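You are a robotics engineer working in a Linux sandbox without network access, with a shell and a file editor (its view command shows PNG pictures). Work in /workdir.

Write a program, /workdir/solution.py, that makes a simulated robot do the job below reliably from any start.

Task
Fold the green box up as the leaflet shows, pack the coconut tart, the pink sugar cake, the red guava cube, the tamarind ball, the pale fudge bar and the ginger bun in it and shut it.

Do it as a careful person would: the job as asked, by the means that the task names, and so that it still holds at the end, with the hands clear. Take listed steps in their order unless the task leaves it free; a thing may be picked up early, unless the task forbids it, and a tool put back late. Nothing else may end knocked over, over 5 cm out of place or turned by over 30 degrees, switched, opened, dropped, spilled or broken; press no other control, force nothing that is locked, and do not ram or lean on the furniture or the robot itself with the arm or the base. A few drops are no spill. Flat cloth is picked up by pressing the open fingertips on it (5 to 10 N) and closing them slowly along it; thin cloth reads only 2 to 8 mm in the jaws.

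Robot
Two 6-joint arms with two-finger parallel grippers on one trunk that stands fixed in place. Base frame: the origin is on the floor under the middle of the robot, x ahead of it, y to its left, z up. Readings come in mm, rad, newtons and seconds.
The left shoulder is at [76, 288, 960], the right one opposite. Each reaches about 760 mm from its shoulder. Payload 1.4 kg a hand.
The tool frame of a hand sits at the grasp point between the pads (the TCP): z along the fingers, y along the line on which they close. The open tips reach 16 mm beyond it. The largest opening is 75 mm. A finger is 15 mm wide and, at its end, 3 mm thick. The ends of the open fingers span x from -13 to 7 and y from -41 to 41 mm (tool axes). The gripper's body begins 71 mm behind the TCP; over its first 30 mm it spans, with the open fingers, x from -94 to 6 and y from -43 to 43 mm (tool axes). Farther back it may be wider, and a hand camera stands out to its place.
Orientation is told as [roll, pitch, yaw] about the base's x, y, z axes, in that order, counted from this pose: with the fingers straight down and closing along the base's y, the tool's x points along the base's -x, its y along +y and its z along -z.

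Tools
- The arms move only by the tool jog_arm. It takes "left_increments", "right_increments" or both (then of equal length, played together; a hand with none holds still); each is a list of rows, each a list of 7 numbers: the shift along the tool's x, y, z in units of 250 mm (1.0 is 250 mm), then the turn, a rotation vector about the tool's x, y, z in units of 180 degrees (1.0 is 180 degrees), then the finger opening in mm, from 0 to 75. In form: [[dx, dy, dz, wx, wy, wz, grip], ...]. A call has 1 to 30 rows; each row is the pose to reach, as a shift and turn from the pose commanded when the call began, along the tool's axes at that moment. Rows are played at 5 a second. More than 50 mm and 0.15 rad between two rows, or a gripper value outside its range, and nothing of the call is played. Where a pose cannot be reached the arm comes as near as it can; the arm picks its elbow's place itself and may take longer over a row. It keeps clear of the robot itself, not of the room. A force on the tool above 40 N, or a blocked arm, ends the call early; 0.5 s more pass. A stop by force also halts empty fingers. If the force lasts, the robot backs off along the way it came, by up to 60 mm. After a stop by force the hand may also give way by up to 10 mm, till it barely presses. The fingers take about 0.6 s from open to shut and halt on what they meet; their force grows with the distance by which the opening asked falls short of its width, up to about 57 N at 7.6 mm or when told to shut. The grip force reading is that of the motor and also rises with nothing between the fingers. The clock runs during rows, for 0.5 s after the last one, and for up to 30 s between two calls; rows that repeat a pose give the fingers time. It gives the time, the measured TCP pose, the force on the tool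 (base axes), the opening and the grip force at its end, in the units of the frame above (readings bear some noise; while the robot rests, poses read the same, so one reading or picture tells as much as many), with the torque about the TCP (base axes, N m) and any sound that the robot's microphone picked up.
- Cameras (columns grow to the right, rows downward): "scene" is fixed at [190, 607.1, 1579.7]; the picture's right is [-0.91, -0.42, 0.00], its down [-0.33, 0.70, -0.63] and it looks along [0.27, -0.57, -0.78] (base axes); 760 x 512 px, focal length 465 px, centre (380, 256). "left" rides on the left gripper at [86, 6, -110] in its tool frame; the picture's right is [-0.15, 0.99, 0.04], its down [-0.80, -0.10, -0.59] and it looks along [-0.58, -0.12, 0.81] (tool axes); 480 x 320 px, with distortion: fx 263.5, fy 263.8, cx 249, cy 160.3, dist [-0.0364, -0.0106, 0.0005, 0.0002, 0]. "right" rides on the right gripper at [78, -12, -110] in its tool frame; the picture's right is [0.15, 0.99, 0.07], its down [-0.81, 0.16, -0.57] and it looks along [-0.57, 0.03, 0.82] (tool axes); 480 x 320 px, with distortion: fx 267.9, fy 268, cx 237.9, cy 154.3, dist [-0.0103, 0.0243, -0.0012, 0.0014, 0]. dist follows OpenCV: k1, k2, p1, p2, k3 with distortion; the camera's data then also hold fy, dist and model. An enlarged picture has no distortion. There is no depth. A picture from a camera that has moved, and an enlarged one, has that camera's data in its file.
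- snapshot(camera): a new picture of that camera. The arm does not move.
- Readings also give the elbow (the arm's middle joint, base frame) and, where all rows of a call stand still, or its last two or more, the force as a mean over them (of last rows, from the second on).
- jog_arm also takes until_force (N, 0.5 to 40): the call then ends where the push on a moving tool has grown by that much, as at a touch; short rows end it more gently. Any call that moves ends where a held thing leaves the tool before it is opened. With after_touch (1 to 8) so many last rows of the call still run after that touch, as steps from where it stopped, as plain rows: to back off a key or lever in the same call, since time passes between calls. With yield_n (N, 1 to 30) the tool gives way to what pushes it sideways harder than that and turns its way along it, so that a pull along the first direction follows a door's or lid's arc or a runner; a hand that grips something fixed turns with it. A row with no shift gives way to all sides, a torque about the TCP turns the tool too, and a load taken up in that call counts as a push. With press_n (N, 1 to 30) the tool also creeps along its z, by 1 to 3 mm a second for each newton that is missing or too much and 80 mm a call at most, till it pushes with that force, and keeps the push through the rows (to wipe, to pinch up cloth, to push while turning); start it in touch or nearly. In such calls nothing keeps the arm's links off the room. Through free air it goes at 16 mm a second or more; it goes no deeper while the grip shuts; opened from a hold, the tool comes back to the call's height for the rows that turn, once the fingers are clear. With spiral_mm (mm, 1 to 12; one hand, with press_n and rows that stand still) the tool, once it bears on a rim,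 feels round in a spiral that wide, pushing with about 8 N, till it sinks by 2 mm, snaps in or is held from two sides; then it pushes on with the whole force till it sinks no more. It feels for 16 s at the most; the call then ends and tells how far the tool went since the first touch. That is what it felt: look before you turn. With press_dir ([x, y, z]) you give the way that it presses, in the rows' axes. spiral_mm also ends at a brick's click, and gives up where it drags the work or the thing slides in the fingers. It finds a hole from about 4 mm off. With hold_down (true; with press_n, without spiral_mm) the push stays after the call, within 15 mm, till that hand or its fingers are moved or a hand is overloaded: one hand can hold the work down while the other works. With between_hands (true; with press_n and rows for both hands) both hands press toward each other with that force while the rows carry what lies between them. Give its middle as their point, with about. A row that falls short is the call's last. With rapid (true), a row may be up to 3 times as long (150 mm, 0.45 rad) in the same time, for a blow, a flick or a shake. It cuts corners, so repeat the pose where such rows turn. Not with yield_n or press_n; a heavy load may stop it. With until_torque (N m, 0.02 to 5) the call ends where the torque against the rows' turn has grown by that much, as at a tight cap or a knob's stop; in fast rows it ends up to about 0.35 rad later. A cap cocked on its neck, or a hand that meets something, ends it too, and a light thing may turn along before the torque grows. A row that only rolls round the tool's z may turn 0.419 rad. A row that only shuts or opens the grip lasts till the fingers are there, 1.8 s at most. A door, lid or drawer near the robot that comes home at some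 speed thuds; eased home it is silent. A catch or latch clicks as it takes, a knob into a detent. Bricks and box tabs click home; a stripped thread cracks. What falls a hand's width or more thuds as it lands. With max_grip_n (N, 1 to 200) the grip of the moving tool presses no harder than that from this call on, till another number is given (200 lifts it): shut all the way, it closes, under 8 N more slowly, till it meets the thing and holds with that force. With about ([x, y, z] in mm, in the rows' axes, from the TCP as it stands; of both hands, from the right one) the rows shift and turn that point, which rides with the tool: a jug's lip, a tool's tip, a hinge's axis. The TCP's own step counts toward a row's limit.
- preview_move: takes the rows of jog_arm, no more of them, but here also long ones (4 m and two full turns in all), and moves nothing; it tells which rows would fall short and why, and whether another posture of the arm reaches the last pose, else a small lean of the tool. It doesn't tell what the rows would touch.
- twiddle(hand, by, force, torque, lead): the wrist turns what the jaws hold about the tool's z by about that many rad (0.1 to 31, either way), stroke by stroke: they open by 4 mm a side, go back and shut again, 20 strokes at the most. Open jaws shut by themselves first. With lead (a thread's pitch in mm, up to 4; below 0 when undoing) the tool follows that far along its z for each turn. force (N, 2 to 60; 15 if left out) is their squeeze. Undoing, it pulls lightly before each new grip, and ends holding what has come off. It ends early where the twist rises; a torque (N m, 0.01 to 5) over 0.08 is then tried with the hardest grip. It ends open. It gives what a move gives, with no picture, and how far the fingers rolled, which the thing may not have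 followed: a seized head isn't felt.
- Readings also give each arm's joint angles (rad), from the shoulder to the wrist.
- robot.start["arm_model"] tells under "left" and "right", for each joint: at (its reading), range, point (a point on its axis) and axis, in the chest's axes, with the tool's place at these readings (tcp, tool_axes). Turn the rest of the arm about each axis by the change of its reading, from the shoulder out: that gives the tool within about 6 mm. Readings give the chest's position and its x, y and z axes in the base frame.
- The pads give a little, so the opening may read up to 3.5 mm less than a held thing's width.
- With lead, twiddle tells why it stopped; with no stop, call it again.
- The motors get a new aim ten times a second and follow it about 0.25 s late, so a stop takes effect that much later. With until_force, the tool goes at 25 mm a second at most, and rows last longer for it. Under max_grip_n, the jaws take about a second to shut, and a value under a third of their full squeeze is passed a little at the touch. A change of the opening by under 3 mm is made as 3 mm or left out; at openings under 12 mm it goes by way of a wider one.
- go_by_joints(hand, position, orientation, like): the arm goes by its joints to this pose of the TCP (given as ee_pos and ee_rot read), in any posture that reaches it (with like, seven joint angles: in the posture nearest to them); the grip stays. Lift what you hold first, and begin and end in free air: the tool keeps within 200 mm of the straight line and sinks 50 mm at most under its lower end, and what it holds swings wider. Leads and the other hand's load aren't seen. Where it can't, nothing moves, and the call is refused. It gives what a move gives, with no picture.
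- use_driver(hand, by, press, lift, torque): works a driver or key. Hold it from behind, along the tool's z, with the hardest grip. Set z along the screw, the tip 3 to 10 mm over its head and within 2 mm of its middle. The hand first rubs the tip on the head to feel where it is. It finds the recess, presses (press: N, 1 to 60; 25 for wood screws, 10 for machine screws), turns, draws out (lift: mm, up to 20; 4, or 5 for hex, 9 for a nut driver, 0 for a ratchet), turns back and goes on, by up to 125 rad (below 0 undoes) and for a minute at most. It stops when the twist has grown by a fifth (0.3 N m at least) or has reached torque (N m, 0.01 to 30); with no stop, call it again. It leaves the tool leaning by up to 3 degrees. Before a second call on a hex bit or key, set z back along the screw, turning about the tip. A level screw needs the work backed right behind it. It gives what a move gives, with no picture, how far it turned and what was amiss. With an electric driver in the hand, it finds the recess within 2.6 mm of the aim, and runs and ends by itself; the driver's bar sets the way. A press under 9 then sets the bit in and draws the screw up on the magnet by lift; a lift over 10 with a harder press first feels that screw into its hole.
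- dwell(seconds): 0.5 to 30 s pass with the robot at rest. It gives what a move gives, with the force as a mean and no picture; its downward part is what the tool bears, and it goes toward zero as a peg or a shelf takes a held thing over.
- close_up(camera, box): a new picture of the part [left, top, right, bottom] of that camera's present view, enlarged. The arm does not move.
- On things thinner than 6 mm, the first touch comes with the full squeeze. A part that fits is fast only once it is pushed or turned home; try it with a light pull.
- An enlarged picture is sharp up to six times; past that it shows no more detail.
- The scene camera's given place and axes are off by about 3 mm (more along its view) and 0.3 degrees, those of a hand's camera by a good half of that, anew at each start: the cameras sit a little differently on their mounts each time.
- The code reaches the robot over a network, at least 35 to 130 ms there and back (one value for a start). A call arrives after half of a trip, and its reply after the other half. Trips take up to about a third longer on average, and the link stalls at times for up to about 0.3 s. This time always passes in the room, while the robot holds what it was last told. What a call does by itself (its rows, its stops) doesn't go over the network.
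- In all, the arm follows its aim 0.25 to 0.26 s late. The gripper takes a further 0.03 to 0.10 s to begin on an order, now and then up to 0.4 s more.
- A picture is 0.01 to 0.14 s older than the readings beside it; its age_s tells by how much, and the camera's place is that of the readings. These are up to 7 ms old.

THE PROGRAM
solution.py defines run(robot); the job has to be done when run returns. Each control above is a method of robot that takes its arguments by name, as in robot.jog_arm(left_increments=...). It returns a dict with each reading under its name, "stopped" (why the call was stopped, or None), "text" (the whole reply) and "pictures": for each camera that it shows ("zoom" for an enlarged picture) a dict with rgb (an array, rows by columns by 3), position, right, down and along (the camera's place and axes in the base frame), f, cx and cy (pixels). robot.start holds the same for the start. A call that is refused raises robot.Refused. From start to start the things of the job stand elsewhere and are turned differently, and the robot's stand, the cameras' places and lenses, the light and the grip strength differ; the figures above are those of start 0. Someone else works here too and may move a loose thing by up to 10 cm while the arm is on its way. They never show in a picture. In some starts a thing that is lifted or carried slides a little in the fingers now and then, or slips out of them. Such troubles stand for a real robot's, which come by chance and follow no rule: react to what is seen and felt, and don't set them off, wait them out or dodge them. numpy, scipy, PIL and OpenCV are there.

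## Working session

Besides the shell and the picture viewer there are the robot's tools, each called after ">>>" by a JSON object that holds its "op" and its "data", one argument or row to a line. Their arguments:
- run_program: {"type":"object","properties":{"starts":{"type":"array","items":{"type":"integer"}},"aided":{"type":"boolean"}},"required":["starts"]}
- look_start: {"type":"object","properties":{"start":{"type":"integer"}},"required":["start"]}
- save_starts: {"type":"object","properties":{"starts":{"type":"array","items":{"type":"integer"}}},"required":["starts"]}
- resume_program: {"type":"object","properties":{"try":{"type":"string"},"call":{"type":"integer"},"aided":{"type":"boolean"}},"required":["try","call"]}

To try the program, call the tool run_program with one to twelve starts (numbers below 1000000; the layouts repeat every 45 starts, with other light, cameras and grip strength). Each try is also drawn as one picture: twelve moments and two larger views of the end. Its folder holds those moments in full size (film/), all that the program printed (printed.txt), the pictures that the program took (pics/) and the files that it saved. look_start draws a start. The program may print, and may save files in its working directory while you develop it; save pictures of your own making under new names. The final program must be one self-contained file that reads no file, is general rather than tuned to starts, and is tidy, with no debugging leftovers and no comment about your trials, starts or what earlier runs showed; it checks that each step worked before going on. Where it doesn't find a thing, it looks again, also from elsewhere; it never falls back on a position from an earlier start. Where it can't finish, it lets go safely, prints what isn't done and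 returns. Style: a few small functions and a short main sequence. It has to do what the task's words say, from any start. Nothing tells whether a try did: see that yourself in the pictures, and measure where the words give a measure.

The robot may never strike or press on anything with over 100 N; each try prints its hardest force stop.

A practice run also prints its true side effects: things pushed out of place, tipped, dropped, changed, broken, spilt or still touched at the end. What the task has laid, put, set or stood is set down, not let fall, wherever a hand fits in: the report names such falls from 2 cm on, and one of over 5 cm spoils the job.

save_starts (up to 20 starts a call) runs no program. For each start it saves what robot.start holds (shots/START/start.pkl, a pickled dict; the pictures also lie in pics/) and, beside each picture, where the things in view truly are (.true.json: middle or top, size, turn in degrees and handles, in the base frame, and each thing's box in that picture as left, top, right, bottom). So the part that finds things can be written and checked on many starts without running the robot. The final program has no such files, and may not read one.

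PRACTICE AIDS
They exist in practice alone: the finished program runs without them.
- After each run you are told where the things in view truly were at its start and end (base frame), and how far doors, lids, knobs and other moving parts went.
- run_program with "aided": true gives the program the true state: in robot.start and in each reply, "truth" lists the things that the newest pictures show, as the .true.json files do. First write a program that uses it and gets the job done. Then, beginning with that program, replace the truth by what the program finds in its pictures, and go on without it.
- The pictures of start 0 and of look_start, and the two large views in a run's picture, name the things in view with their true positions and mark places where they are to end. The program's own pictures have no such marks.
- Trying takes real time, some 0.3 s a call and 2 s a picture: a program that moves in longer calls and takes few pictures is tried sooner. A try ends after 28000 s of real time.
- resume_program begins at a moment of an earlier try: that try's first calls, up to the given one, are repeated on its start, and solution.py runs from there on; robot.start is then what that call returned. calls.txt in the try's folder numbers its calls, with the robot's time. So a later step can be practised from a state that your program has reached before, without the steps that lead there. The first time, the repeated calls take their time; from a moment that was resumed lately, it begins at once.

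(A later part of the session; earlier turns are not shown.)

>>> {"op": "run_program", "data": {
  "starts": [20,21,22,23,24,26,27],
  "aided": true
}}

```text
start 20: the program ran to its end; ended at 194 s after 103 calls; force stops 0; side effects: none; picture: runs/159_start20/film.png
truly, at the start (base frame, mm): green box middle [444.0, 229.0, 737.0], turned 17.0 degrees; coconut tart middle [675.0, -105.0, 750.0], turned -86.0 degrees; green box inside top [444.0, 231.0, 739.0], turned 17.0 degrees; pink sugar cake middle [696.0, -50.0, 752.0], turned 151.0 degrees; red guava cube middle [594.0, -127.0, 752.0], turned 165.0 degrees; tamarind ball middle [604.0, -26.0, 755.0], turned -62.0 degrees; pale fudge bar middle [540.0, -158.0, 750.0], turned 1.0 degrees; ginger bun middle [542.0, -68.0, 752.0], turned 132.0 degrees; green box left side middle [322.0, 192.0, 737.0], turned to 0.0 degrees (shut 90.0, open 0.0); green box left front ear middle [353.0, 91.0, 737.0], turned to 0.0 degrees (shut 90.0, open 0.0); green box left back ear middle [292.0, 290.0, 737.0], turned to 0.0 degrees (shut 90.0, open 0.0); green box front wall middle [475.0, 130.0, 737.0], turned to -0.0 degrees (shut 90.0, open 0.0); green box back wall middle [414.0, 328.0, 737.0], turned to -0.0 degrees (shut 90.0, open 0.0); green box wall top middle [482.0, 107.0, 737.0], turned to -0.0 degrees (shut 90.0, open 0.0); green box inner wall middle [489.0, 83.0, 737.0], turned to 0.0 degrees (shut 90.0, open 0.0); green box left lid wing middle [271.0, 390.0, 737.0], turned to 0.0 degrees (shut 90.0, open 0.0)
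truly, at the end (base frame, mm): green box middle [444.0, 229.0, 737.0], turned 17.0 degrees; coconut tart middle [657.0, -114.0, 750.0], turned -86.0 degrees; green box inside top [444.0, 231.0, 739.0], turned 17.0 degrees; pink sugar cake middle [696.0, -50.0, 752.0], turned 151.0 degrees; red guava cube middle [594.0, -127.0, 752.0], turned 165.0 degrees; tamarind ball middle [604.0, -26.0, 755.0], turned -62.0 degrees; pale fudge bar middle [540.0, -158.0, 750.0], turned 1.0 degrees; ginger bun middle [542.0, -68.0, 752.0], turned 132.0 degrees; green box left side middle [322.0, 192.0, 737.0], turned to 0.0 degrees (shut 90.0, open 0.0); green box front wall middle [475.0, 130.0, 737.0], turned to -0.0 degrees (shut 90.0, open 0.0); green box back wall middle [414.0, 328.0, 737.0], turned to -0.0 degrees (shut 90.0, open 0.0); green box wall top middle [482.0, 107.0, 737.0], turned to -0.0 degrees (shut 90.0, open 0.0); green box left front ear middle [353.0, 91.0, 737.0], turned to 0.0 degrees (shut 90.0, open 0.0); green box left back ear middle [292.0, 290.0, 737.0], turned to 0.0 degrees (shut 90.0, open 0.0); green box inner wall middle [489.0, 83.0, 737.0], turned to 0.0 degrees (shut 90.0, open 0.0); green box right side middle [567.0, 267.0, 737.0], turned to 0.0 degrees (shut 90.0, open 0.0)
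truly, parts that move: green box left side turns from 90 (shut) to 0 (open) degrees: 0 at the start, 0 to 0 on the way, 0 at the end; green box left front ear turns from 90 (shut) to 0 (open) degrees: 0 at the start, 0 to 0 on the way, 0 at the end; green box left back ear turns from 90 (shut) to 0 (open) degrees: 0 at the start, 0 to 0 on the way, 0 at the end; green box front wall turns from 90 (shut) to 0 (open) degrees: -0 at the start, -0 to -0 on the way, -0 at the end; green box back wall turns from 90 (shut) to 0 (open) degrees: -0 at the start, -0 to -0 on the way, -0 at the end; green box wall top turns from 90 (shut) to 0 (open) degrees: -0 at the start, -0 to -0 on the way, -0 at the end; green box inner wall turns from 90 (shut) to 0 (open) degrees: 0 at the start, 0 to 0 on the way, 0 at the end; green box left lid wing turns from 90 (shut) to 0 (open) degrees: 0 at the start, 0 to 0 on the way, 0 at the end
FAILED probe

start 21: the program ran to its end; ended at 370 s after 244 calls; force stops 0; side effects: none; picture: runs/159_start21/film.png
truly, at the start (base frame, mm): green box middle [346.0, 320.0, 747.0], turned 16.0 degrees; coconut tart middle [483.0, -4.0, 758.0], turned -119.0 degrees; green box inside top [346.0, 322.0, 748.0], turned 16.0 degrees; pink sugar cake middle [534.0, -85.0, 761.0], turned 80.0 degrees; red guava cube middle [463.0, -147.0, 762.0], turned 54.0 degrees; tamarind ball middle [570.0, -155.0, 763.0], turned 100.0 degrees; pale fudge bar middle [417.0, -86.0, 759.0], turned 123.0 degrees; ginger bun middle [511.0, -180.0, 761.0], turned -62.0 degrees; green box left front ear middle [252.0, 184.0, 747.0], turned to 0.0 degrees (shut 90.0, open 0.0); green box inner wall middle [388.0, 174.0, 747.0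], turned to 0.0 degrees (shut 90.0, open 0.0); green box wall top middle [382.0, 197.0, 747.0], turned to -0.0 degrees (shut 90.0, open 0.0); green box front wall middle [375.0, 221.0, 747.0], turned to -0.0 degrees (shut 90.0, open 0.0); green box left side middle [223.0, 285.0, 747.0], turned to 0.0 degrees (shut 90.0, open 0.0); green box right front ear middle [498.0, 254.0, 747.0], turned to 0.0 degrees (shut 90.0, open 0.0); green box left back ear middle [195.0, 384.0, 747.0], turned to 0.0 degrees (shut 90.0, open 0.0); green box right side middle [470.0, 356.0, 747.0], turned to 0.0 degrees (shut 90.0, open 0.0)
truly, at the end (base frame, mm): green box middle [346.0, 320.0, 747.0], turned 16.0 degrees; coconut tart middle [483.0, -4.0, 758.0], turned -120.0 degrees; green box inside top [346.0, 322.0, 748.0], turned 16.0 degrees; pink sugar cake middle [535.0, -87.0, 761.0], turned 77.0 degrees; red guava cube middle [464.0, -145.0, 762.0], turned 56.0 degrees; tamarind ball middle [570.0, -155.0, 763.0], turned 100.0 degrees; pale fudge bar middle [418.0, -87.0, 759.0], turned 119.0 degrees; ginger bun middle [513.0, -180.0, 761.0], turned -61.0 degrees; baking tray middle [502.0, -103.0, 749.0], turned 41.0 degrees; green box left lid wing middle [177.0, 484.0, 747.0], turned to 0.0 degrees (shut 90.0, open 0.0); green box lid middle [291.0, 514.0, 747.0], turned to 0.0 degrees (shut 90.0, open 0.0); green box lid flap middle [265.0, 604.0, 747.0], turned to 0.0 degrees (shut 90.0, open 0.0); green box left back ear middle [195.0, 384.0, 747.0], turned to 0.0 degrees (shut 90.0, open 0.0); green box back wall middle [318.0, 420.0, 747.0], turned to -0.0 degrees (shut 90.0, open 0.0); green box right lid wing middle [404.0, 549.0, 747.0], turned to 0.0 degrees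 (shut 90.0, open 0.0); green box left side middle [223.0, 285.0, 747.0], turned to 0.0 degrees (shut 90.0, open 0.0)
truly, parts that move: green box left front ear turns from 90 (shut) to 0 (open) degrees: 0 at the start, 0 to 0 on the way, 0 at the end; green box inner wall turns from 90 (shut) to 0 (open) degrees: 0 at the start, 0 to 0 on the way, 0 at the end; green box wall top turns from 90 (shut) to 0 (open) degrees: -0 at the start, -0 to -0 on the way, -0 at the end; green box front wall turns from 90 (shut) to 0 (open) degrees: -0 at the start, -0 to -0 on the way, -0 at the end; green box left side turns from 90 (shut) to 0 (open) degrees: 0 at the start, 0 to 0 on the way, 0 at the end; green box right front ear turns from 90 (shut) to 0 (open) degrees: 0 at the start, 0 to 0 on the way, 0 at the end; green box left back ear turns from 90 (shut) to 0 (open) degrees: 0 at the start, 0 to 0 on the way, 0 at the end; green box right side turns from 90 (shut) to 0 (open) degrees: 0 at the start, 0 to 0 on the way, 0 at the end

start 22: the program ran to its end; ended at 409 s after 253 calls; force stops 0; side effects: none; picture: runs/159_start22/film.png
truly, at the start (base frame, mm): green box middle [424.0, 180.0, 734.0], turned 37.0 degrees; coconut tart middle [419.0, -151.0, 747.0], turned 172.0 degrees; green box inside top [423.0, 181.0, 736.0], turned 37.0 degrees; pink sugar cake middle [451.0, -220.0, 748.0], turned -104.0 degrees; red guava cube middle [515.0, -162.0, 750.0], turned 179.0 degrees; tamarind ball middle [503.0, -110.0, 750.0], turned -30.0 degrees; pale fudge bar middle [559.0, -92.0, 747.0], turned -123.0 degrees; ginger bun middle [614.0, -125.0, 748.0], turned -120.0 degrees; green box left side middle [322.0, 102.0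, 734.0], turned to 0.0 degrees (shut 90.0, open 0.0); green box left front ear middle [386.0, 19.0, 734.0], turned to 0.0 degrees (shut 90.0, open 0.0); green box left back ear middle [260.0, 184.0, 734.0], turned to 0.0 degrees (shut 90.0, open 0.0); green box front wall middle [486.0, 98.0, 734.0], turned to -0.0 degrees (shut 90.0, open 0.0); green box back wall middle [361.0, 262.0, 734.0], turned to -0.0 degrees (shut 90.0, open 0.0); green box wall top middle [501.0, 78.0, 734.0], turned to -0.0 degrees (shut 90.0, open 0.0); baking tray middle [510.0, -139.0, 737.0], turned -67.0 degrees; green box inner wall middle [516.0, 58.0, 734.0], turned to 0.0 degrees (shut 90.0, open 0.0)
truly, at the end (base frame, mm): green box middle [424.0, 180.0, 734.0], turned 37.0 degrees; coconut tart middle [461.0, -148.0, 747.0], turned 165.0 degrees; green box inside top [423.0, 181.0, 736.0], turned 37.0 degrees; pink sugar cake middle [451.0, -220.0, 748.0], turned -102.0 degrees; red guava cube middle [519.0, -162.0, 750.0], turned 179.0 degrees; tamarind ball middle [504.0, -110.0, 750.0], turned -29.0 degrees; pale fudge bar middle [561.0, -93.0, 747.0], turned -121.0 degrees; ginger bun middle [618.0, -125.0, 748.0], turned -125.0 degrees; baking tray middle [510.0, -139.0, 737.0], turned -67.0 degrees; green box inner wall middle [516.0, 58.0, 734.0], turned to 0.0 degrees (shut 90.0, open 0.0); green box wall top middle [501.0, 78.0, 734.0], turned to -0.0 degrees (shut 90.0, open 0.0); green box front wall middle [486.0, 98.0, 734.0], turned to -0.0 degrees (shut 90.0, open 0.0); green box left front ear middle [386.0, 19.0, 734.0], turned to 0.0 degrees (shut 90.0, open 0.0); green box lid flap middle [246.0, 415.0, 734.0], turned to 0.0 degrees (shut 90.0, open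 0.0); green box right front ear middle [590.0, 173.0, 734.0], turned to -0.0 degrees (shut 90.0, open 0.0); green box lid middle [302.0, 340.0, 734.0], turned to -0.0 degrees (shut 90.0, open 0.0)
truly, parts that move: green box left side turns from 90 (shut) to 0 (open) degrees: 0 at the start, 0 to 0 on the way, 0 at the end; green box left front ear turns from 90 (shut) to 0 (open) degrees: 0 at the start, 0 to 0 on the way, 0 at the end; green box left back ear turns from 90 (shut) to 0 (open) degrees: 0 at the start, 0 to 0 on the way, 0 at the end; green box front wall turns from 90 (shut) to 0 (open) degrees: -0 at the start, -0 to -0 on the way, -0 at the end; green box back wall turns from 90 (shut) to 0 (open) degrees: -0 at the start, -0 to -0 on the way, -0 at the end; green box wall top turns from 90 (shut) to 0 (open) degrees: -0 at the start, -0 to -0 on the way, -0 at the end; green box inner wall turns from 90 (shut) to 0 (open) degrees: 0 at the start, 0 to 0 on the way, 0 at the end; green box left lid wing turns from 90 (shut) to 0 (open) degrees: 0 at the start, 0 to 0 on the way, 0 at the end

start 23: the program ran to its end; ended at 649 s after 526 calls; force stops 0; side effects: sweet sugar cake broken; sweet guava cube broken; sweet tamarind ball broken; sweet milk fudge broken; picture: runs/159_start23/film.png
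truly, at the start (base frame, mm): green box middle [381.0, 77.0, 749.0], turned 21.0 degrees; coconut tart middle [467.0, -380.0, 762.0], turned 122.0 degrees; green box inside top [381.0, 78.0, 751.0], turned 21.0 degrees; pink sugar cake middle [527.0, -334.0, 763.0], turned 160.0 degrees; red guava cube middle [520.0, -242.0, 765.0], turned 80.0 degrees; tamarind ball middle [432.0, -306.0, 765.0], turned 157.0 degrees; pale fudge bar middle [433.0, -215.0, 762.0], turned 167.0 degrees; ginger bun middle [505.0, -177.0, 762.0], turned 152.0 degrees; green box left side middle [262.0, 32.0, 749.0], turned to 0.0 degrees (shut 90.0, open 0.0); green box left front ear middle [299.0, -67.0, 749.0], turned to 0.0 degrees (shut 90.0, open 0.0); green box left back ear middle [226.0, 128.0, 749.0], turned to 0.0 degrees (shut 90.0, open 0.0); green box front wall middle [418.0, -20.0, 749.0], turned to -0.0 degrees (shut 90.0, open 0.0); green box back wall middle [345.0, 174.0, 749.0], turned to -0.0 degrees (shut 90.0, open 0.0); green box wall top middle [427.0, -43.0, 749.0], turned to -0.0 degrees (shut 90.0, open 0.0); green box inner wall middle [435.0, -66.0, 749.0], turned to 0.0 degrees (shut 90.0, open 0.0); green box left lid wing middle [199.0, 226.0, 749.0], turned to 0.0 degrees (shut 90.0, open 0.0)
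truly, at the end (base frame, mm): green box middle [381.0, 77.0, 749.0], turned 21.0 degrees; coconut tart middle [468.0, -378.0, 762.0], turned 124.0 degrees; green box inside top [381.0, 78.0, 751.0], turned 21.0 degrees; pink sugar cake middle [529.0, -331.0, 763.0], turned 157.0 degrees; red guava cube middle [520.0, -240.0, 765.0], turned 79.0 degrees; tamarind ball middle [433.0, -305.0, 765.0], turned 163.0 degrees; pale fudge bar middle [434.0, -212.0, 762.0], turned 169.0 degrees; ginger bun middle [505.0, -177.0, 762.0], turned 152.0 degrees; baking tray middle [486.0, -276.0, 752.0], turned 21.0 degrees; green box inner wall middle [435.0, -66.0, 749.0], turned to 0.0 degrees (shut 90.0, open 0.0); green box wall top middle [427.0, -43.0, 749.0], turned to -0.0 degrees (shut 90.0, open 0.0); green box front wall middle [418.0, -20.0, 749.0], turned to -0.0 degrees (shut 90.0, open 0.0); green box right front ear middle [538.0, 24.0, 749.0], turned to 0.0 degrees (shut 90.0, open 0.0); green box left front ear middle [299.0, -67.0, 749.0], turned to 0.0 degrees (shut 90.0, open 0.0); green box lid flap middle [277.0, 353.0, 749.0], turned to 0.0 degrees (shut 90.0, open 0.0); green box right side middle [501.0, 122.0, 749.0], turned to 0.0 degrees (shut 90.0, open 0.0)
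truly, parts that move: green box left side turns from 90 (shut) to 0 (open) degrees: 0 at the start, 0 to 0 on the way, 0 at the end; green box left front ear turns from 90 (shut) to 0 (open) degrees: 0 at the start, 0 to 0 on the way, 0 at the end; green box left back ear turns from 90 (shut) to 0 (open) degrees: 0 at the start, 0 to 0 on the way, 0 at the end; green box front wall turns from 90 (shut) to 0 (open) degrees: -0 at the start, -0 to -0 on the way, -0 at the end; green box back wall turns from 90 (shut) to 0 (open) degrees: -0 at the start, -0 to -0 on the way, -0 at the end; green box wall top turns from 90 (shut) to 0 (open) degrees: -0 at the start, -0 to -0 on the way, -0 at the end; green box inner wall turns from 90 (shut) to 0 (open) degrees: 0 at the start, 0 to 0 on the way, 0 at the end; green box left lid wing turns from 90 (shut) to 0 (open) degrees: 0 at the start, 0 to 0 on the way, 0 at the end

start 24: the program ran to its end; ended at 579 s after 251 calls; force stops 0; side effects: none; picture: runs/159_start24/film.png
truly, at the start (base frame, mm): green box middle [361.0, 290.0, 747.0], turned -13.0 degrees; coconut tart middle [347.0, 45.0, 759.0], turned -85.0 degrees; green box inside top [361.0, 292.0, 748.0], turned -13.0 degrees; pink sugar cake middle [528.0, 41.0, 760.0], turned 81.0 degrees; red guava cube middle [435.0, -4.0, 763.0], turned 18.0 degrees; tamarind ball middle [441.0, 56.0, 763.0], turned -94.0 degrees; pale fudge bar middle [356.0, -33.0, 760.0], turned -38.0 degrees; ginger bun middle [525.0, -15.0, 761.0], turned -137.0 degrees; green box front wall middle [338.0, 189.0, 747.0], turned to -0.0 degrees (shut 90.0, open 0.0); green box wall top middle [332.0, 165.0, 747.0], turned to -0.0 degrees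 (shut 90.0, open 0.0); green box inner wall middle [327.0, 141.0, 747.0], turned to 0.0 degrees (shut 90.0, open 0.0); baking tray middle [435.0, 15.0, 749.0], turned 91.0 degrees; green box left front ear middle [213.0, 216.0, 747.0], turned to 0.0 degrees (shut 90.0, open 0.0); green box left side middle [236.0, 319.0, 747.0], turned to 0.0 degrees (shut 90.0, open 0.0); green box right front ear middle [462.0, 159.0, 747.0], turned to 0.0 degrees (shut 90.0, open 0.0); green box right side middle [486.0, 261.0, 747.0], turned to 0.0 degrees (shut 90.0, open 0.0)
truly, at the end (base frame, mm): green box middle [361.0, 290.0, 747.0], turned -13.0 degrees; coconut tart middle [347.0, 45.0, 759.0], turned -85.0 degrees; green box inside top [361.0, 292.0, 748.0], turned -13.0 degrees; pink sugar cake middle [529.0, 43.0, 760.0], turned 78.0 degrees; red guava cube middle [436.0, -4.0, 763.0], turned 20.0 degrees; tamarind ball middle [444.0, 58.0, 763.0], turned -91.0 degrees; pale fudge bar middle [357.0, -33.0, 760.0], turned -38.0 degrees; ginger bun middle [525.0, -15.0, 761.0], turned -137.0 degrees; baking tray middle [435.0, 15.0, 749.0], turned 91.0 degrees; green box right front ear middle [462.0, 159.0, 747.0], turned to 0.0 degrees (shut 90.0, open 0.0); green box inner wall middle [327.0, 141.0, 747.0], turned to 0.0 degrees (shut 90.0, open 0.0); green box left lid wing middle [291.0, 516.0, 747.0], turned to 0.0 degrees (shut 90.0, open 0.0); green box wall top middle [332.0, 165.0, 747.0], turned to -0.0 degrees (shut 90.0, open 0.0); green box left back ear middle [259.0, 419.0, 747.0], turned to 0.0 degrees (shut 90.0, open 0.0); green box front wall middle [338.0, 189.0, 747.0], turned to -0.0 degrees (shut 90.0, open 0.0); green box right side middle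 [486.0, 261.0, 747.0], turned to 0.0 degrees (shut 90.0, open 0.0)
truly, parts that move: green box front wall turns from 90 (shut) to 0 (open) degrees: -0 at the start, -0 to -0 on the way, -0 at the end; green box wall top turns from 90 (shut) to 0 (open) degrees: -0 at the start, -0 to -0 on the way, -0 at the end; green box inner wall turns from 90 (shut) to 0 (open) degrees: 0 at the start, 0 to 0 on the way, 0 at the end; green box left front ear turns from 90 (shut) to 0 (open) degrees: 0 at the start, 0 to 0 on the way, 0 at the end; green box left side turns from 90 (shut) to 0 (open) degrees: 0 at the start, 0 to 0 on the way, 0 at the end; green box right front ear turns from 90 (shut) to 0 (open) degrees: 0 at the start, 0 to 0 on the way, 0 at the end; green box right side turns from 90 (shut) to 0 (open) degrees: 0 at the start, 0 to 0 on the way, 0 at the end; green box back wall turns from 90 (shut) to 0 (open) degrees: -0 at the start, -0 to -0 on the way, -0 at the end

start 26: the program ran to its end; ended at 667 s after 492 calls; force stops 0; side effects: sweet tamarind ball broken; sweet milk fudge broken; the hand isn't clear of sweet ginger bun; picture: runs/159_start26/film.png
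truly, at the start (base frame, mm): green box middle [378.0, 143.0, 739.0], turned -7.0 degrees; coconut tart middle [678.0, -142.0, 752.0], turned -107.0 degrees; green box inside top [379.0, 144.0, 740.0], turned -7.0 degrees; pink sugar cake middle [617.0, -116.0, 753.0], turned 112.0 degrees; red guava cube middle [655.0, -215.0, 754.0], turned 98.0 degrees; tamarind ball middle [593.0, -197.0, 755.0], turned -24.0 degrees; pale fudge bar middle [613.0, -291.0, 752.0], turned 122.0 degrees; ginger bun middle [568.0, -247.0, 753.0], turned 21.0 degrees; green box front wall middle [366.0, 40.0, 739.0], turned to -0.0 degrees (shut 90.0, open 0.0); green box wall top middle [364.0, 15.0, 739.0], turned to -0.0 degrees (shut 90.0, open 0.0); green box inner wall middle [361.0, -9.0, 739.0], turned to 0.0 degrees (shut 90.0, open 0.0); green box left front ear middle [239.0, 53.0, 739.0], turned to 0.0 degrees (shut 90.0, open 0.0); green box left side middle [251.0, 158.0, 739.0], turned to 0.0 degrees (shut 90.0, open 0.0); green box right front ear middle [493.0, 23.0, 739.0], turned to 0.0 degrees (shut 90.0, open 0.0); green box back wall middle [390.0, 245.0, 739.0], turned to -0.0 degrees (shut 90.0, open 0.0); green box right side middle [506.0, 128.0, 739.0], turned to 0.0 degrees (shut 90.0, open 0.0)
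truly, at the end (base frame, mm): green box middle [378.0, 143.0, 739.0], turned -7.0 degrees; green box inside top [379.0, 144.0, 740.0], turned -7.0 degrees; red guava cube middle [659.0, -216.0, 755.0], turned 98.0 degrees; tamarind ball middle [600.0, -199.0, 755.0], turned -28.0 degrees; pale fudge bar middle [623.0, -294.0, 752.0], turned 120.0 degrees; ginger bun middle [574.0, -251.0, 753.0], turned 19.0 degrees; baking tray middle [623.0, -196.0, 742.0], turned 159.0 degrees; green box right front ear middle [493.0, 23.0, 739.0], turned to 0.0 degrees (shut 90.0, open 0.0); green box left lid wing middle [284.0, 359.0, 739.0], turned to 0.0 degrees (shut 90.0, open 0.0); green box inner wall middle [361.0, -9.0, 739.0], turned to 0.0 degrees (shut 90.0, open 0.0); green box wall top middle [364.0, 15.0, 739.0], turned to -0.0 degrees (shut 90.0, open 0.0); green box lid flap middle [412.0, 436.0, 739.0], turned to 0.0 degrees (shut 90.0, open 0.0); green box front wall middle [366.0, 40.0, 739.0], turned to -0.0 degrees (shut 90.0, open 0.0); green box left back ear middle [263.0, 259.0, 739.0], turned to 0.0 degrees (shut 90.0, open 0.0); green box lid middle [402.0, 343.0, 739.0], turned to 0.0 degrees (shut 90.0, open 0.0); green box right side middle [506.0, 128.0, 739.0], turned to 0.0 degrees (shut 90.0, open 0.0)
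truly, parts that move: green box front wall turns from 90 (shut) to 0 (open) degrees: -0 at the start, -0 to -0 on the way, -0 at the end; green box wall top turns from 90 (shut) to 0 (open) degrees: -0 at the start, -0 to -0 on the way, -0 at the end; green box inner wall turns from 90 (shut) to 0 (open) degrees: 0 at the start, 0 to 0 on the way, 0 at the end; green box left front ear turns from 90 (shut) to 0 (open) degrees: 0 at the start, 0 to 0 on the way, 0 at the end; green box left side turns from 90 (shut) to 0 (open) degrees: 0 at the start, 0 to 0 on the way, 0 at the end; green box right front ear turns from 90 (shut) to 0 (open) degrees: 0 at the start, 0 to 0 on the way, 0 at the end; green box back wall turns from 90 (shut) to 0 (open) degrees: -0 at the start, -0 to -0 on the way, -0 at the end; green box right side turns from 90 (shut) to 0 (open) degrees: 0 at the start, 0 to 0 on the way, 0 at the end

start 27: the program ran to its end; ended at 366 s after 241 calls; force stops 0; side effects: none; picture: runs/159_start27/film.png
truly, at the start (base frame, mm): green box middle [456.0, 75.0, 737.0], turned -29.0 degrees; coconut tart middle [515.0, -246.0, 750.0], turned 124.0 degrees; green box inside top [457.0, 76.0, 739.0], turned -29.0 degrees; pink sugar cake middle [527.0, -412.0, 752.0], turned 109.0 degrees; red guava cube middle [513.0, -318.0, 753.0], turned -102.0 degrees; tamarind ball middle [453.0, -316.0, 753.0], turned -151.0 degrees; pale fudge bar middle [437.0, -249.0, 750.0], turned -109.0 degrees; ginger bun middle [426.0, -389.0, 752.0], turned -50.0 degrees; green box left front ear middle [294.0, 44.0, 737.0], turned to 0.0 degrees (shut 90.0, open 0.0); green box inner wall middle [383.0, -59.0, 737.0], turned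 to 0.0 degrees (shut 90.0, open 0.0); green box wall top middle [395.0, -38.0, 737.0], turned to -0.0 degrees (shut 90.0, open 0.0); green box front wall middle [407.0, -16.0, 737.0], turned to -0.0 degrees (shut 90.0, open 0.0); green box left side middle [344.0, 136.0, 737.0], turned to 0.0 degrees (shut 90.0, open 0.0); baking tray middle [485.0, -329.0, 740.0], turned -9.0 degrees; green box right front ear middle [518.0, -79.0, 737.0], turned to 0.0 degrees (shut 90.0, open 0.0); green box left back ear middle [393.0, 226.0, 737.0], turned to 0.0 degrees (shut 90.0, open 0.0)
truly, at the end (base frame, mm): green box middle [456.0, 75.0, 737.0], turned -29.0 degrees; coconut tart middle [515.0, -246.0, 750.0], turned 123.0 degrees; green box inside top [457.0, 76.0, 739.0], turned -29.0 degrees; pink sugar cake middle [527.0, -410.0, 752.0], turned 107.0 degrees; red guava cube middle [514.0, -317.0, 753.0], turned -103.0 degrees; tamarind ball middle [481.0, -371.0, 753.0], turned -146.0 degrees; pale fudge bar middle [438.0, -249.0, 750.0], turned -112.0 degrees; ginger bun middle [426.0, -389.0, 752.0], turned -51.0 degrees; baking tray middle [485.0, -329.0, 740.0], turned -9.0 degrees; green box right front ear middle [518.0, -79.0, 737.0], turned to 0.0 degrees (shut 90.0, open 0.0); green box inner wall middle [383.0, -59.0, 737.0], turned to 0.0 degrees (shut 90.0, open 0.0); green box wall top middle [395.0, -38.0, 737.0], turned to -0.0 degrees (shut 90.0, open 0.0); green box front wall middle [407.0, -16.0, 737.0], turned to -0.0 degrees (shut 90.0, open 0.0); green box left lid wing middle [450.0, 311.0, 737.0], turned to 0.0 degrees (shut 90.0, open 0.0); green box left back ear middle [393.0, 226.0, 737.0], turned to 0.0 degrees (shut 90.0, open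 0.0); green box right side middle [569.0, 13.0, 737.0], turned to 0.0 degrees (shut 90.0, open 0.0)
truly, parts that move: green box left front ear turns from 90 (shut) to 0 (open) degrees: 0 at the start, 0 to 0 on the way, 0 at the end; green box inner wall turns from 90 (shut) to 0 (open) degrees: 0 at the start, 0 to 0 on the way, 0 at the end; green box wall top turns from 90 (shut) to 0 (open) degrees: -0 at the start, -0 to -0 on the way, -0 at the end; green box front wall turns from 90 (shut) to 0 (open) degrees: -0 at the start, -0 to -0 on the way, -0 at the end; green box left side turns from 90 (shut) to 0 (open) degrees: 0 at the start, 0 to 0 on the way, 0 at the end; green box right front ear turns from 90 (shut) to 0 (open) degrees: 0 at the start, 0 to 0 on the way, 0 at the end; green box left back ear turns from 90 (shut) to 0 (open) degrees: 0 at the start, 0 to 0 on the way, 0 at the end; green box left lid wing turns from 90 (shut) to 0 (open) degrees: 0 at the start, 0 to 0 on the way, 0 at the end
```

```bash
cd /workdir; for s in 20 22 21 24 27 23 26; do echo == $s; grep -E '^[0-9]+ [A-E] ' runs/159_start$s/log.txt | cut -d' ' -f2- | cut -c1-230; done; tail -4 runs/159_start20/log.txt | cut -c1-250; grep 'name' runs/159_start23/log.txt | head -3
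```

```text
== 20
A coco 43.2/1.5>43.2/1.4 42.2/4.3>41.8/1.7 41.8/5.7>41.3/2.5 41.9/3.2>41.8/1.9 43.0/10.9>41.3/2.3 42.6/5.6>41.8/2.0 43.5/7.9>41.3/2.5
== 22
A coco 0.0/0.1>0.0/0.0 0.0/4.9>0.0/4.7 0.0/10.5>0.0/10.0 0.0/20.6>0.0/20.8 0.0/6.6>0.0/7.6 0.0/39.5>0.0/39.4 0.0/0.0>0.0/0.0
A pink 39.6/0.9>39.6/0.9 40.0/1.2>40.0/1.0 38.4/1.7>38.4/1.5 38.4/1.7>38.4/1.3 39.6/0.8>39.6/0.5 40.0/1.0>40.0/0.8 38.4/2.5>38.4/2.1
A red  31.6/2.4>31.6/2.5 32.0/1.3>32.0/1.4 31.2/2.8>31.2/2.9 31.6/2.3>31.6/2.0 32.0/1.5>32.0/1.7 32.0/1.0>32.0/1.0 31.6/2.1>31.6/2.4
A tama 30.0/1.7>30.8/5.1 32.0/0.9>32.0/0.8 31.2/4.8>31.2/4.7 32.0/0.7>32.0/0.6 31.6/2.1>31.6/2.2 30.4/3.2>30.8/4.6 32.0/0.4>32.0/1.0
A pale 25.6/17.1>26.4/5.0 25.6/17.0>26.4/4.7 26.8/3.0>26.8/2.8 27.2/1.4>27.2/2.0 26.8/2.7>26.8/2.6 26.4/4.6>26.4/4.3 25.6/17.7>26.4/5.7
A ging 42.0/10.6>38.8/5.7 44.8/0.9>44.4/0.9 43.6/1.0>43.6/1.0 43.6/8.0>42.4/1.6 45.2/1.0>40.8/1.0 44.0/1.2>44.0/1.4 43.2/6.5>42.4/1.9
== 21
C coco 44.5/7.0>43.4/2.1 42.2/3.0>42.2/3.4 41.4/5.9>41.0/4.5 45.2/1.5>40.9/4.1 44.2/11.7>42.6/3.2 41.3/6.5>40.9/4.2 44.8/9.7>42.5/2.7
C pink 36.2/2.8>36.2/2.6 35.2/5.4>35.0/4.3 35.2/5.4>35.0/4.6 36.6/2.6>36.6/2.4 37.1/2.4>37.1/2.3 35.2/4.7>35.0/4.6 36.6/1.9>36.6/2.4
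C red  31.1/2.7>31.1/2.4 31.4/1.9>31.4/1.1 31.0/3.2>31.0/3.4 31.3/2.1>31.3/2.4 31.4/1.0>31.4/0.4 30.5/5.9>30.5/5.6 31.4/1.5>31.4/1.4
C tama 34.3/6.4>34.3/6.5 34.6/5.9>34.6/5.6 35.8/1.3>35.8/1.4 34.7/5.2>34.7/5.6 34.6/5.4>34.6/5.6 35.2/3.1>35.2/3.5 34.9/4.5>34.9/4.3
C pale 46.6/3.4>46.6/3.2 45.4/8.5>43.1/17.4 44.2/6.0>44.2/5.8 44.2/6.1>44.2/5.5 44.8/3.2>44.8/3.3 45.1/2.3>45.1/1.9 44.8/4.0>44.8/4.0
C ging 37.6/4.2>37.3/2.8 37.4/11.5>36.0/3.2 37.2/1.2>37.3/1.5 37.4/1.8>37.4/1.6 36.6/10.5>35.3/3.3 36.6/1.9>36.6/2.4 36.2/3.0>36.2/1.9
== 24
D coco 36.8/4.6>36.2/7.4 42.6/0.6>42.6/1.4 42.8/0.8>42.8/1.1 42.0/1.6>42.0/0.8 42.1/0.9>42.1/1.2 42.2/0.9>42.2/1.1 42.5/1.0>42.5/0.3
D pink 30.0/3.0>30.0/3.5 33.2/1.2>33.2/1.2 30.5/1.9>30.5/2.4 29.2/3.3>29.2/3.4 28.9/4.0>28.9/3.9 29.5/3.4>29.5/3.2 30.0/2.8>30.0/2.6
D red  28.1/5.8>28.1/5.6 27.8/6.3>27.8/6.6 28.6/3.3>28.6/3.3 28.2/4.5>28.2/4.0 27.4/7.4>27.6/5.9 27.1/6.4>27.2/5.8 27.7/3.0>27.7/2.7
D tama 30.6/4.9>30.6/5.3 31.8/0.9>31.8/0.6 31.2/2.0>31.2/2.7 30.8/3.3>30.8/3.5 32.0/0.3>32.0/0.7 31.0/3.2>31.0/3.0 30.5/5.2>30.5/5.2
D pale 47.9/4.9>47.9/4.6 48.5/3.8>48.5/3.6 48.2/4.3>48.2/4.4 47.5/6.3>47.6/6.2 49.0/2.3>49.0/2.0 48.2/3.8>48.2/3.5 48.0/4.3>48.0/3.8
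D ging 41.2/2.0>41.2/2.7 40.8/2.8>40.8/2.7 42.4/2.2!>42.2/1.5 41.8/2.1>41.8/2.0 43.0/1.3>43.0/1.3 42.2/2.2>42.2/1.9 42.4/1.7>42.4/1.1
== 27
E coco 43.1/1.0>43.1/0.7 39.7/5.1>39.5/3.3 41.8/6.2>41.0/2.5 42.6/7.9>41.4/1.9 42.8/2.1>42.8/1.5 40.7/2.5>40.9/2.6 42.9/1.3>42.9/1.1
E pink 39.1/1.4>39.1/0.2 39.1/0.6>39.1/0.3 38.4/1.2>38.4/1.1 38.6/0.9>38.6/1.2 38.8/0.9>38.8/1.1 37.2/1.9>37.2/2.4 38.4/1.4>38.4/1.7
E red  32.5/2.5>32.5/2.5 31.2/8.7>31.5/6.1 32.1/3.6>32.1/3.5 32.5/2.3>32.5/2.1 31.2/7.6>31.5/6.3 32.9/1.4>32.9/1.6 32.3/3.2>32.3/3.1
E tama 27.9/0.0>27.9/0.2 27.0/0.0>27.0/0.0 27.0/0.1>27.0/0.1 26.0/0.0>26.0/0.1 26.0/0.0>26.0/0.0 27.2/0.0>27.2/0.1 26.0/0.1>26.0/0.0
E pale 26.8/4.7>26.8/4.6 26.8/5.0>26.8/4.6 27.7/0.6>27.7/0.2 26.0/13.1>26.2/5.7 27.4/1.1>27.4/1.3 26.2/5.4>26.2/5.6 26.2/5.5>26.2/5.8
E ging 42.0/0.8>40.9/0.5! 41.0/0.7>41.0/0.5 41.0/1.0>41.0/0.9 39.7/2.3>39.5/1.9! 39.7/1.0>39.7/1.4 38.8/3.8>38.4/2.4! 40.5/1.1>40.5/0.8
== 23
B coco 40.1/0.8(39.9)>40.1/0.9 40.3/1.2(40.1)>40.3/0.4 39.6/1.3(39.3)>39.6/1.5 39.8/1.1(39.5)>39.8/1.2 40.0/1.4(40.7)>40.0/1.0 40.1/0.9(40.9)>40.1/1.0 38.0/2.2(38.9)>38.1/2.4
B pink 30.2/1.3(29.9)>30.2/1.7 28.4/3.8(29.2)>28.4/3.6 28.9/3.3(29.4)>28.9/3.2 32.0/1.1(31.8)>32.0/1.0 30.2/1.7(30.9)>30.2/1.3 29.7/2.2(30.2)>29.7/2.5 26.7/2.0(26.3)>26.8/2.2
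B red  36.0/1.2(36.7)>36.0/1.6 36.2/1.6(35.9)>36.2/0.9 35.6/2.8(36.1)>35.6/2.6 32.7/50.4(33.5)>33.2/0.0! 31.4/6.6(31.1)>31.4/7.2 32.0/4.1(31.3)>32.0/3.9 32.5/2.8(31.9)>32.5/2.1
B tama 31.4/3.4(31.5)>31.4/3.6 31.8/3.0(31.3)>31.8/2.7 32.1/1.6(31.7)>32.1/1.9 30.5/8.3(30.0)>39.9/0.1! 28.1/2.1(28.8)>28.1/1.9 25.6/2.5!(26.0)>25.7/0.0 22.8/20.0(22.6)>29.1/0.1!
B pale 24.9/5.1(25.0)>24.9/5.5 25.9/0.5(26.8)>25.9/0.0 23.4/0.1!(23.8)>23.4/0.0 20.9/2.6(21.3)>20.9/2.8 20.2/7.9(19.8)>20.2/7.6 19.0/0.0!(19.1)>19.1/0.4 19.2/0.7(20.0)>19.2/0.4
B ging 16.9/0.0(16.9)>16.9/0.0 14.8/0.0(14.8)>14.8/0.1 16.5/0.2(17.4)>16.5/0.0 15.5/0.1(16.4)>15.5/0.0 14.8/0.1(15.7)>14.8/0.0 17.6/0.0(17.5)>17.6/0.1 13.2/0.0(13.1)>13.2/0.0
== 26
B coco 41.4/1.2!(42.0)>41.4/1.1 42.5/0.8(42.0)>42.5/1.1 41.4/1.0(41.3)>41.4/0.9 42.9/0.7!(42.8)>42.9/0.6 42.2/0.5(42.8)>42.2/1.3 42.9/0.3!(43.1)>42.9/0.5 43.3/0.5(43.1)>43.3/0.1
B pink 55.9/0.9(56.5)>55.5/0.2 38.1/0.5(35.0)>38.1/0.1 38.1/0.6(39.1)>38.1/0.6 39.2/1.1(40.2)>39.2/0.5 36.6/2.2(37.2)>36.6/1.9 36.6/1.0(36.5)>36.6/1.2 37.0/1.4(36.5)>37.0/0.7
B red  34.0/1.7(33.9)>34.0/0.8 32.9/4.4(33.2)>32.9/4.7 34.4/0.9(35.0)>34.4/0.6 33.3/4.0(33.2)>33.3/4.3 42.9/1.2(43.9)>42.9/0.3 34.4/0.9(33.9)>34.4/0.4 43.3/0.6(44.3)>43.3/0.2
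B tama 31.8/1.7(32.4)>31.8/2.2 31.1/14.8(29.8)>31.1/4.9 31.8/2.7(30.9)>31.8/3.0 27.0/33.8!(29.8)>30.0/0.0 28.5/3.0!(26.9)>28.5/3.1 28.1/3.6!(28.3)>28.1/3.5 28.1/4.5(28.3)>28.1/4.2
B pale 24.1/0.9(25.0)>24.1/0.8 23.7/3.1(24.3)>23.7/3.1 24.1/1.3(24.7)>24.1/1.2 23.3/6.2(22.8)>23.3/6.0 21.5/0.0!(22.1)>21.8/0.5 20.0/5.5(18.7)>20.0/5.0 20.0/4.8(19.8)>20.0/5.0
B ging 42.9/0.5(42.8)>42.9/0.6 43.3/0.5(44.3)>43.3/0.5 40.0/3.1!(40.2)>40.0/2.9 42.2/1.4(42.0)>42.2/1.4 40.0/2.7!(41.3)>40.0/2.9 42.2/1.8(42.0)>42.5/1.2 41.8/2.2(41.3)>41.8/1.6
60 [{'name': 'coconut tart', 'size': [47.0, 47.0, 19.0], 'tilt': 0}]
69 !! probe: 75.53584425545492 is not a number from 0 to 75
78 look [441. 225.  17.] err [ 0.2 -0.3 -0.1] sup 0.93 {} 
80 look [442. 226.  18.] err [2.1 0.8 0.8] sup 0.73 {} 
54 [{'name': 'coconut tart', 'size': [43.0, 43.0, 21.0], 'tilt': 0}]
62 [{'name': 'pink sugar cake', 'size': [38.0, 32.0, 22.0], 'tilt': 0}]
71 [{'name': 'red guava cube', 'size': [36.0, 34.0, 27.0], 'tilt': 0}]
```

```bash
cd /workdir; grep -HE "stop \['(put|transfer|pick)" runs/*/log.txt | sed 's/the commanded pose is no//' | cut -c1-200
```

```text
(no output)
```

```bash
cd /workdir; for f in runs/*/log.txt; do sed -n '/STEP pack/,/STEP lid_over/p' $f | grep -E "stop|heard|!!" | grep -v close_lightly | grep -v "only . sweets" | sed "s|^|${f:5:12} |; s/the commanded pose is no//" | cut -c1-190 | head -4; done
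```

```text
118_start3/l 669 !! pack: right hand out of reach, approached as far as the arm can: row 7 (row 7: the arm would meet the other arm; short by 21.0 mm and 0.035 rad)
118_start3/l 671 !! left hand: left hand out of reach, approached as far as the arm can: row 1 (row 1: the arm would meet the other arm; short by 3.0 mm and 0.017 rad)
118_start3/l 673 !! right hand: right hand out of reach, approached as far as the arm can: row 1 (row 1: the arm would meet the other arm; short by 19.0 mm and 0.052 rad)
124_start14/ 714 !! pack: the right hand cannot reach [358. 136. 870.]
124_start14/ 742 !! pack: the right hand cannot reach [358. 136. 870.]
124_start8/l 762 !! pack: the right hand cannot reach [ 666. -204.  754.]
131_start0/l 756 stop go stopped in row 8 (right hand): the held thing left the tool; w the measured 
139_start19/ 652 stop go stopped in row 4 (right hand): the held thing left the tool; w the measured 
139_start51/ 724 !! pack: right hand out of reach, approached as far as the arm can: row 3 (row 3: the arm would meet the robot's body; short by 4.0 mm and 0.0 rad)
145_start64/ 755 stop swing stopped in row 10 (right hand): the held thing left the tool; w the measured
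156_start25/ 2026 !! step: the right hand cannot reach [ 654. -296.  890.]
156_start25/ 2368 !! step: the right hand cannot reach [ 648. -294.  890.]
156_start25/ 2720 !! step: the right hand cannot reach [ 650. -295.  886.]
```

```bash
cd /workdir; for r in 131_start0 139_start19 145_start64; do echo == $r; sed -n '/STEP pack/,/STEP lid_over/p' runs/$r/log.txt | grep -B2 -A6 "stop" | cut -c1-220; done
```

```text
== 131_start0
731 in 5 3383 pi -57 38 t0 re 67 -21 t0 ta 12 39 t0 pa -3 -22 t0 gi 71 44 t0
755 pick ging 0 coco [-10.   5.] (0, array([ 0., -8.])) tilt 33 w 43.8
756 stop go stopped in row 8 (right hand): the held thing left the tool; the commanded pose is now the measured 
763 look [364. 169.   1.] err [-2.8  0.2 -0.3] sup 0.57 {'near back ear': (81, 88)} 
764 in 5 3348 pi -57 38 t0 re 67 -22 t0 ta 12 39 t0 pa -3 -23 t0 gi 71 43 t0
781 pick ging 0 coco [-10.   4.] (0, array([ 3., -5.])) tilt 30 w 43.6
794 look [363. 168.  -0.] err [-0.7 -1.2 -0.4] sup 0.58 {'near back ear': (81, 88), 'far back ear': (84, 88)} 
795 in 6 4321 co -61 -30 t0 pi -60 39 t0 re 65 -20 t0 ta 9 41 t0 pa -5 -22 t0 gi 68 44 t0
795 STEP lid_over t 1586.7 real 2039
== 139_start19
631 in 0 0
651 pick ging 1 ging [-5. -3.] (1, array([-2.,  0.])) tilt 24 w 42.3
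652 stop go stopped in row 4 (right hand): the held thing left the tool; the commanded pose is now the measured 
659 look [372. 164.   1.] err [-0.4 -0.4 -0.1] sup 0.59 {} 
660 in 0 0
674 pick ging 1 ging [-6. -4.] (1, array([2., 0.])) tilt 24 w 44.4
688 look [372. 164.   1.] err [ 0.3  0.4 -0.3] sup 0.59 {} 
689 in 1 876
698 pick red  1 red  [ 7. -3.] (1, array([ 2., 75.])) tilt None w 74.5
== 145_start64
730 in 3 1953
753 pick ging 1 coco [17. -7.] (1, array([-3., -1.])) tilt 6 w 38.9
755 stop swing stopped in row 10 (right hand): the held thing left the tool; the commanded pose is now the measured
762 look [363. 167.   1.] err [-1.8  0.4 -0.4] sup 0.57 {} 
763 in 3 1947
788 pick coco 1 coco [ 6. -7.] (1, array([ 4., -2.])) tilt 12 w 38.4
799 look [363. 167.   0.] err [-1.4  0.3 -0.5] sup 0.57 {} 
800 in 4 2762
823 pick pale 1 pale [ 18. -10.] (1, array([-8.,  2.])) tilt 6 w 25.2
```

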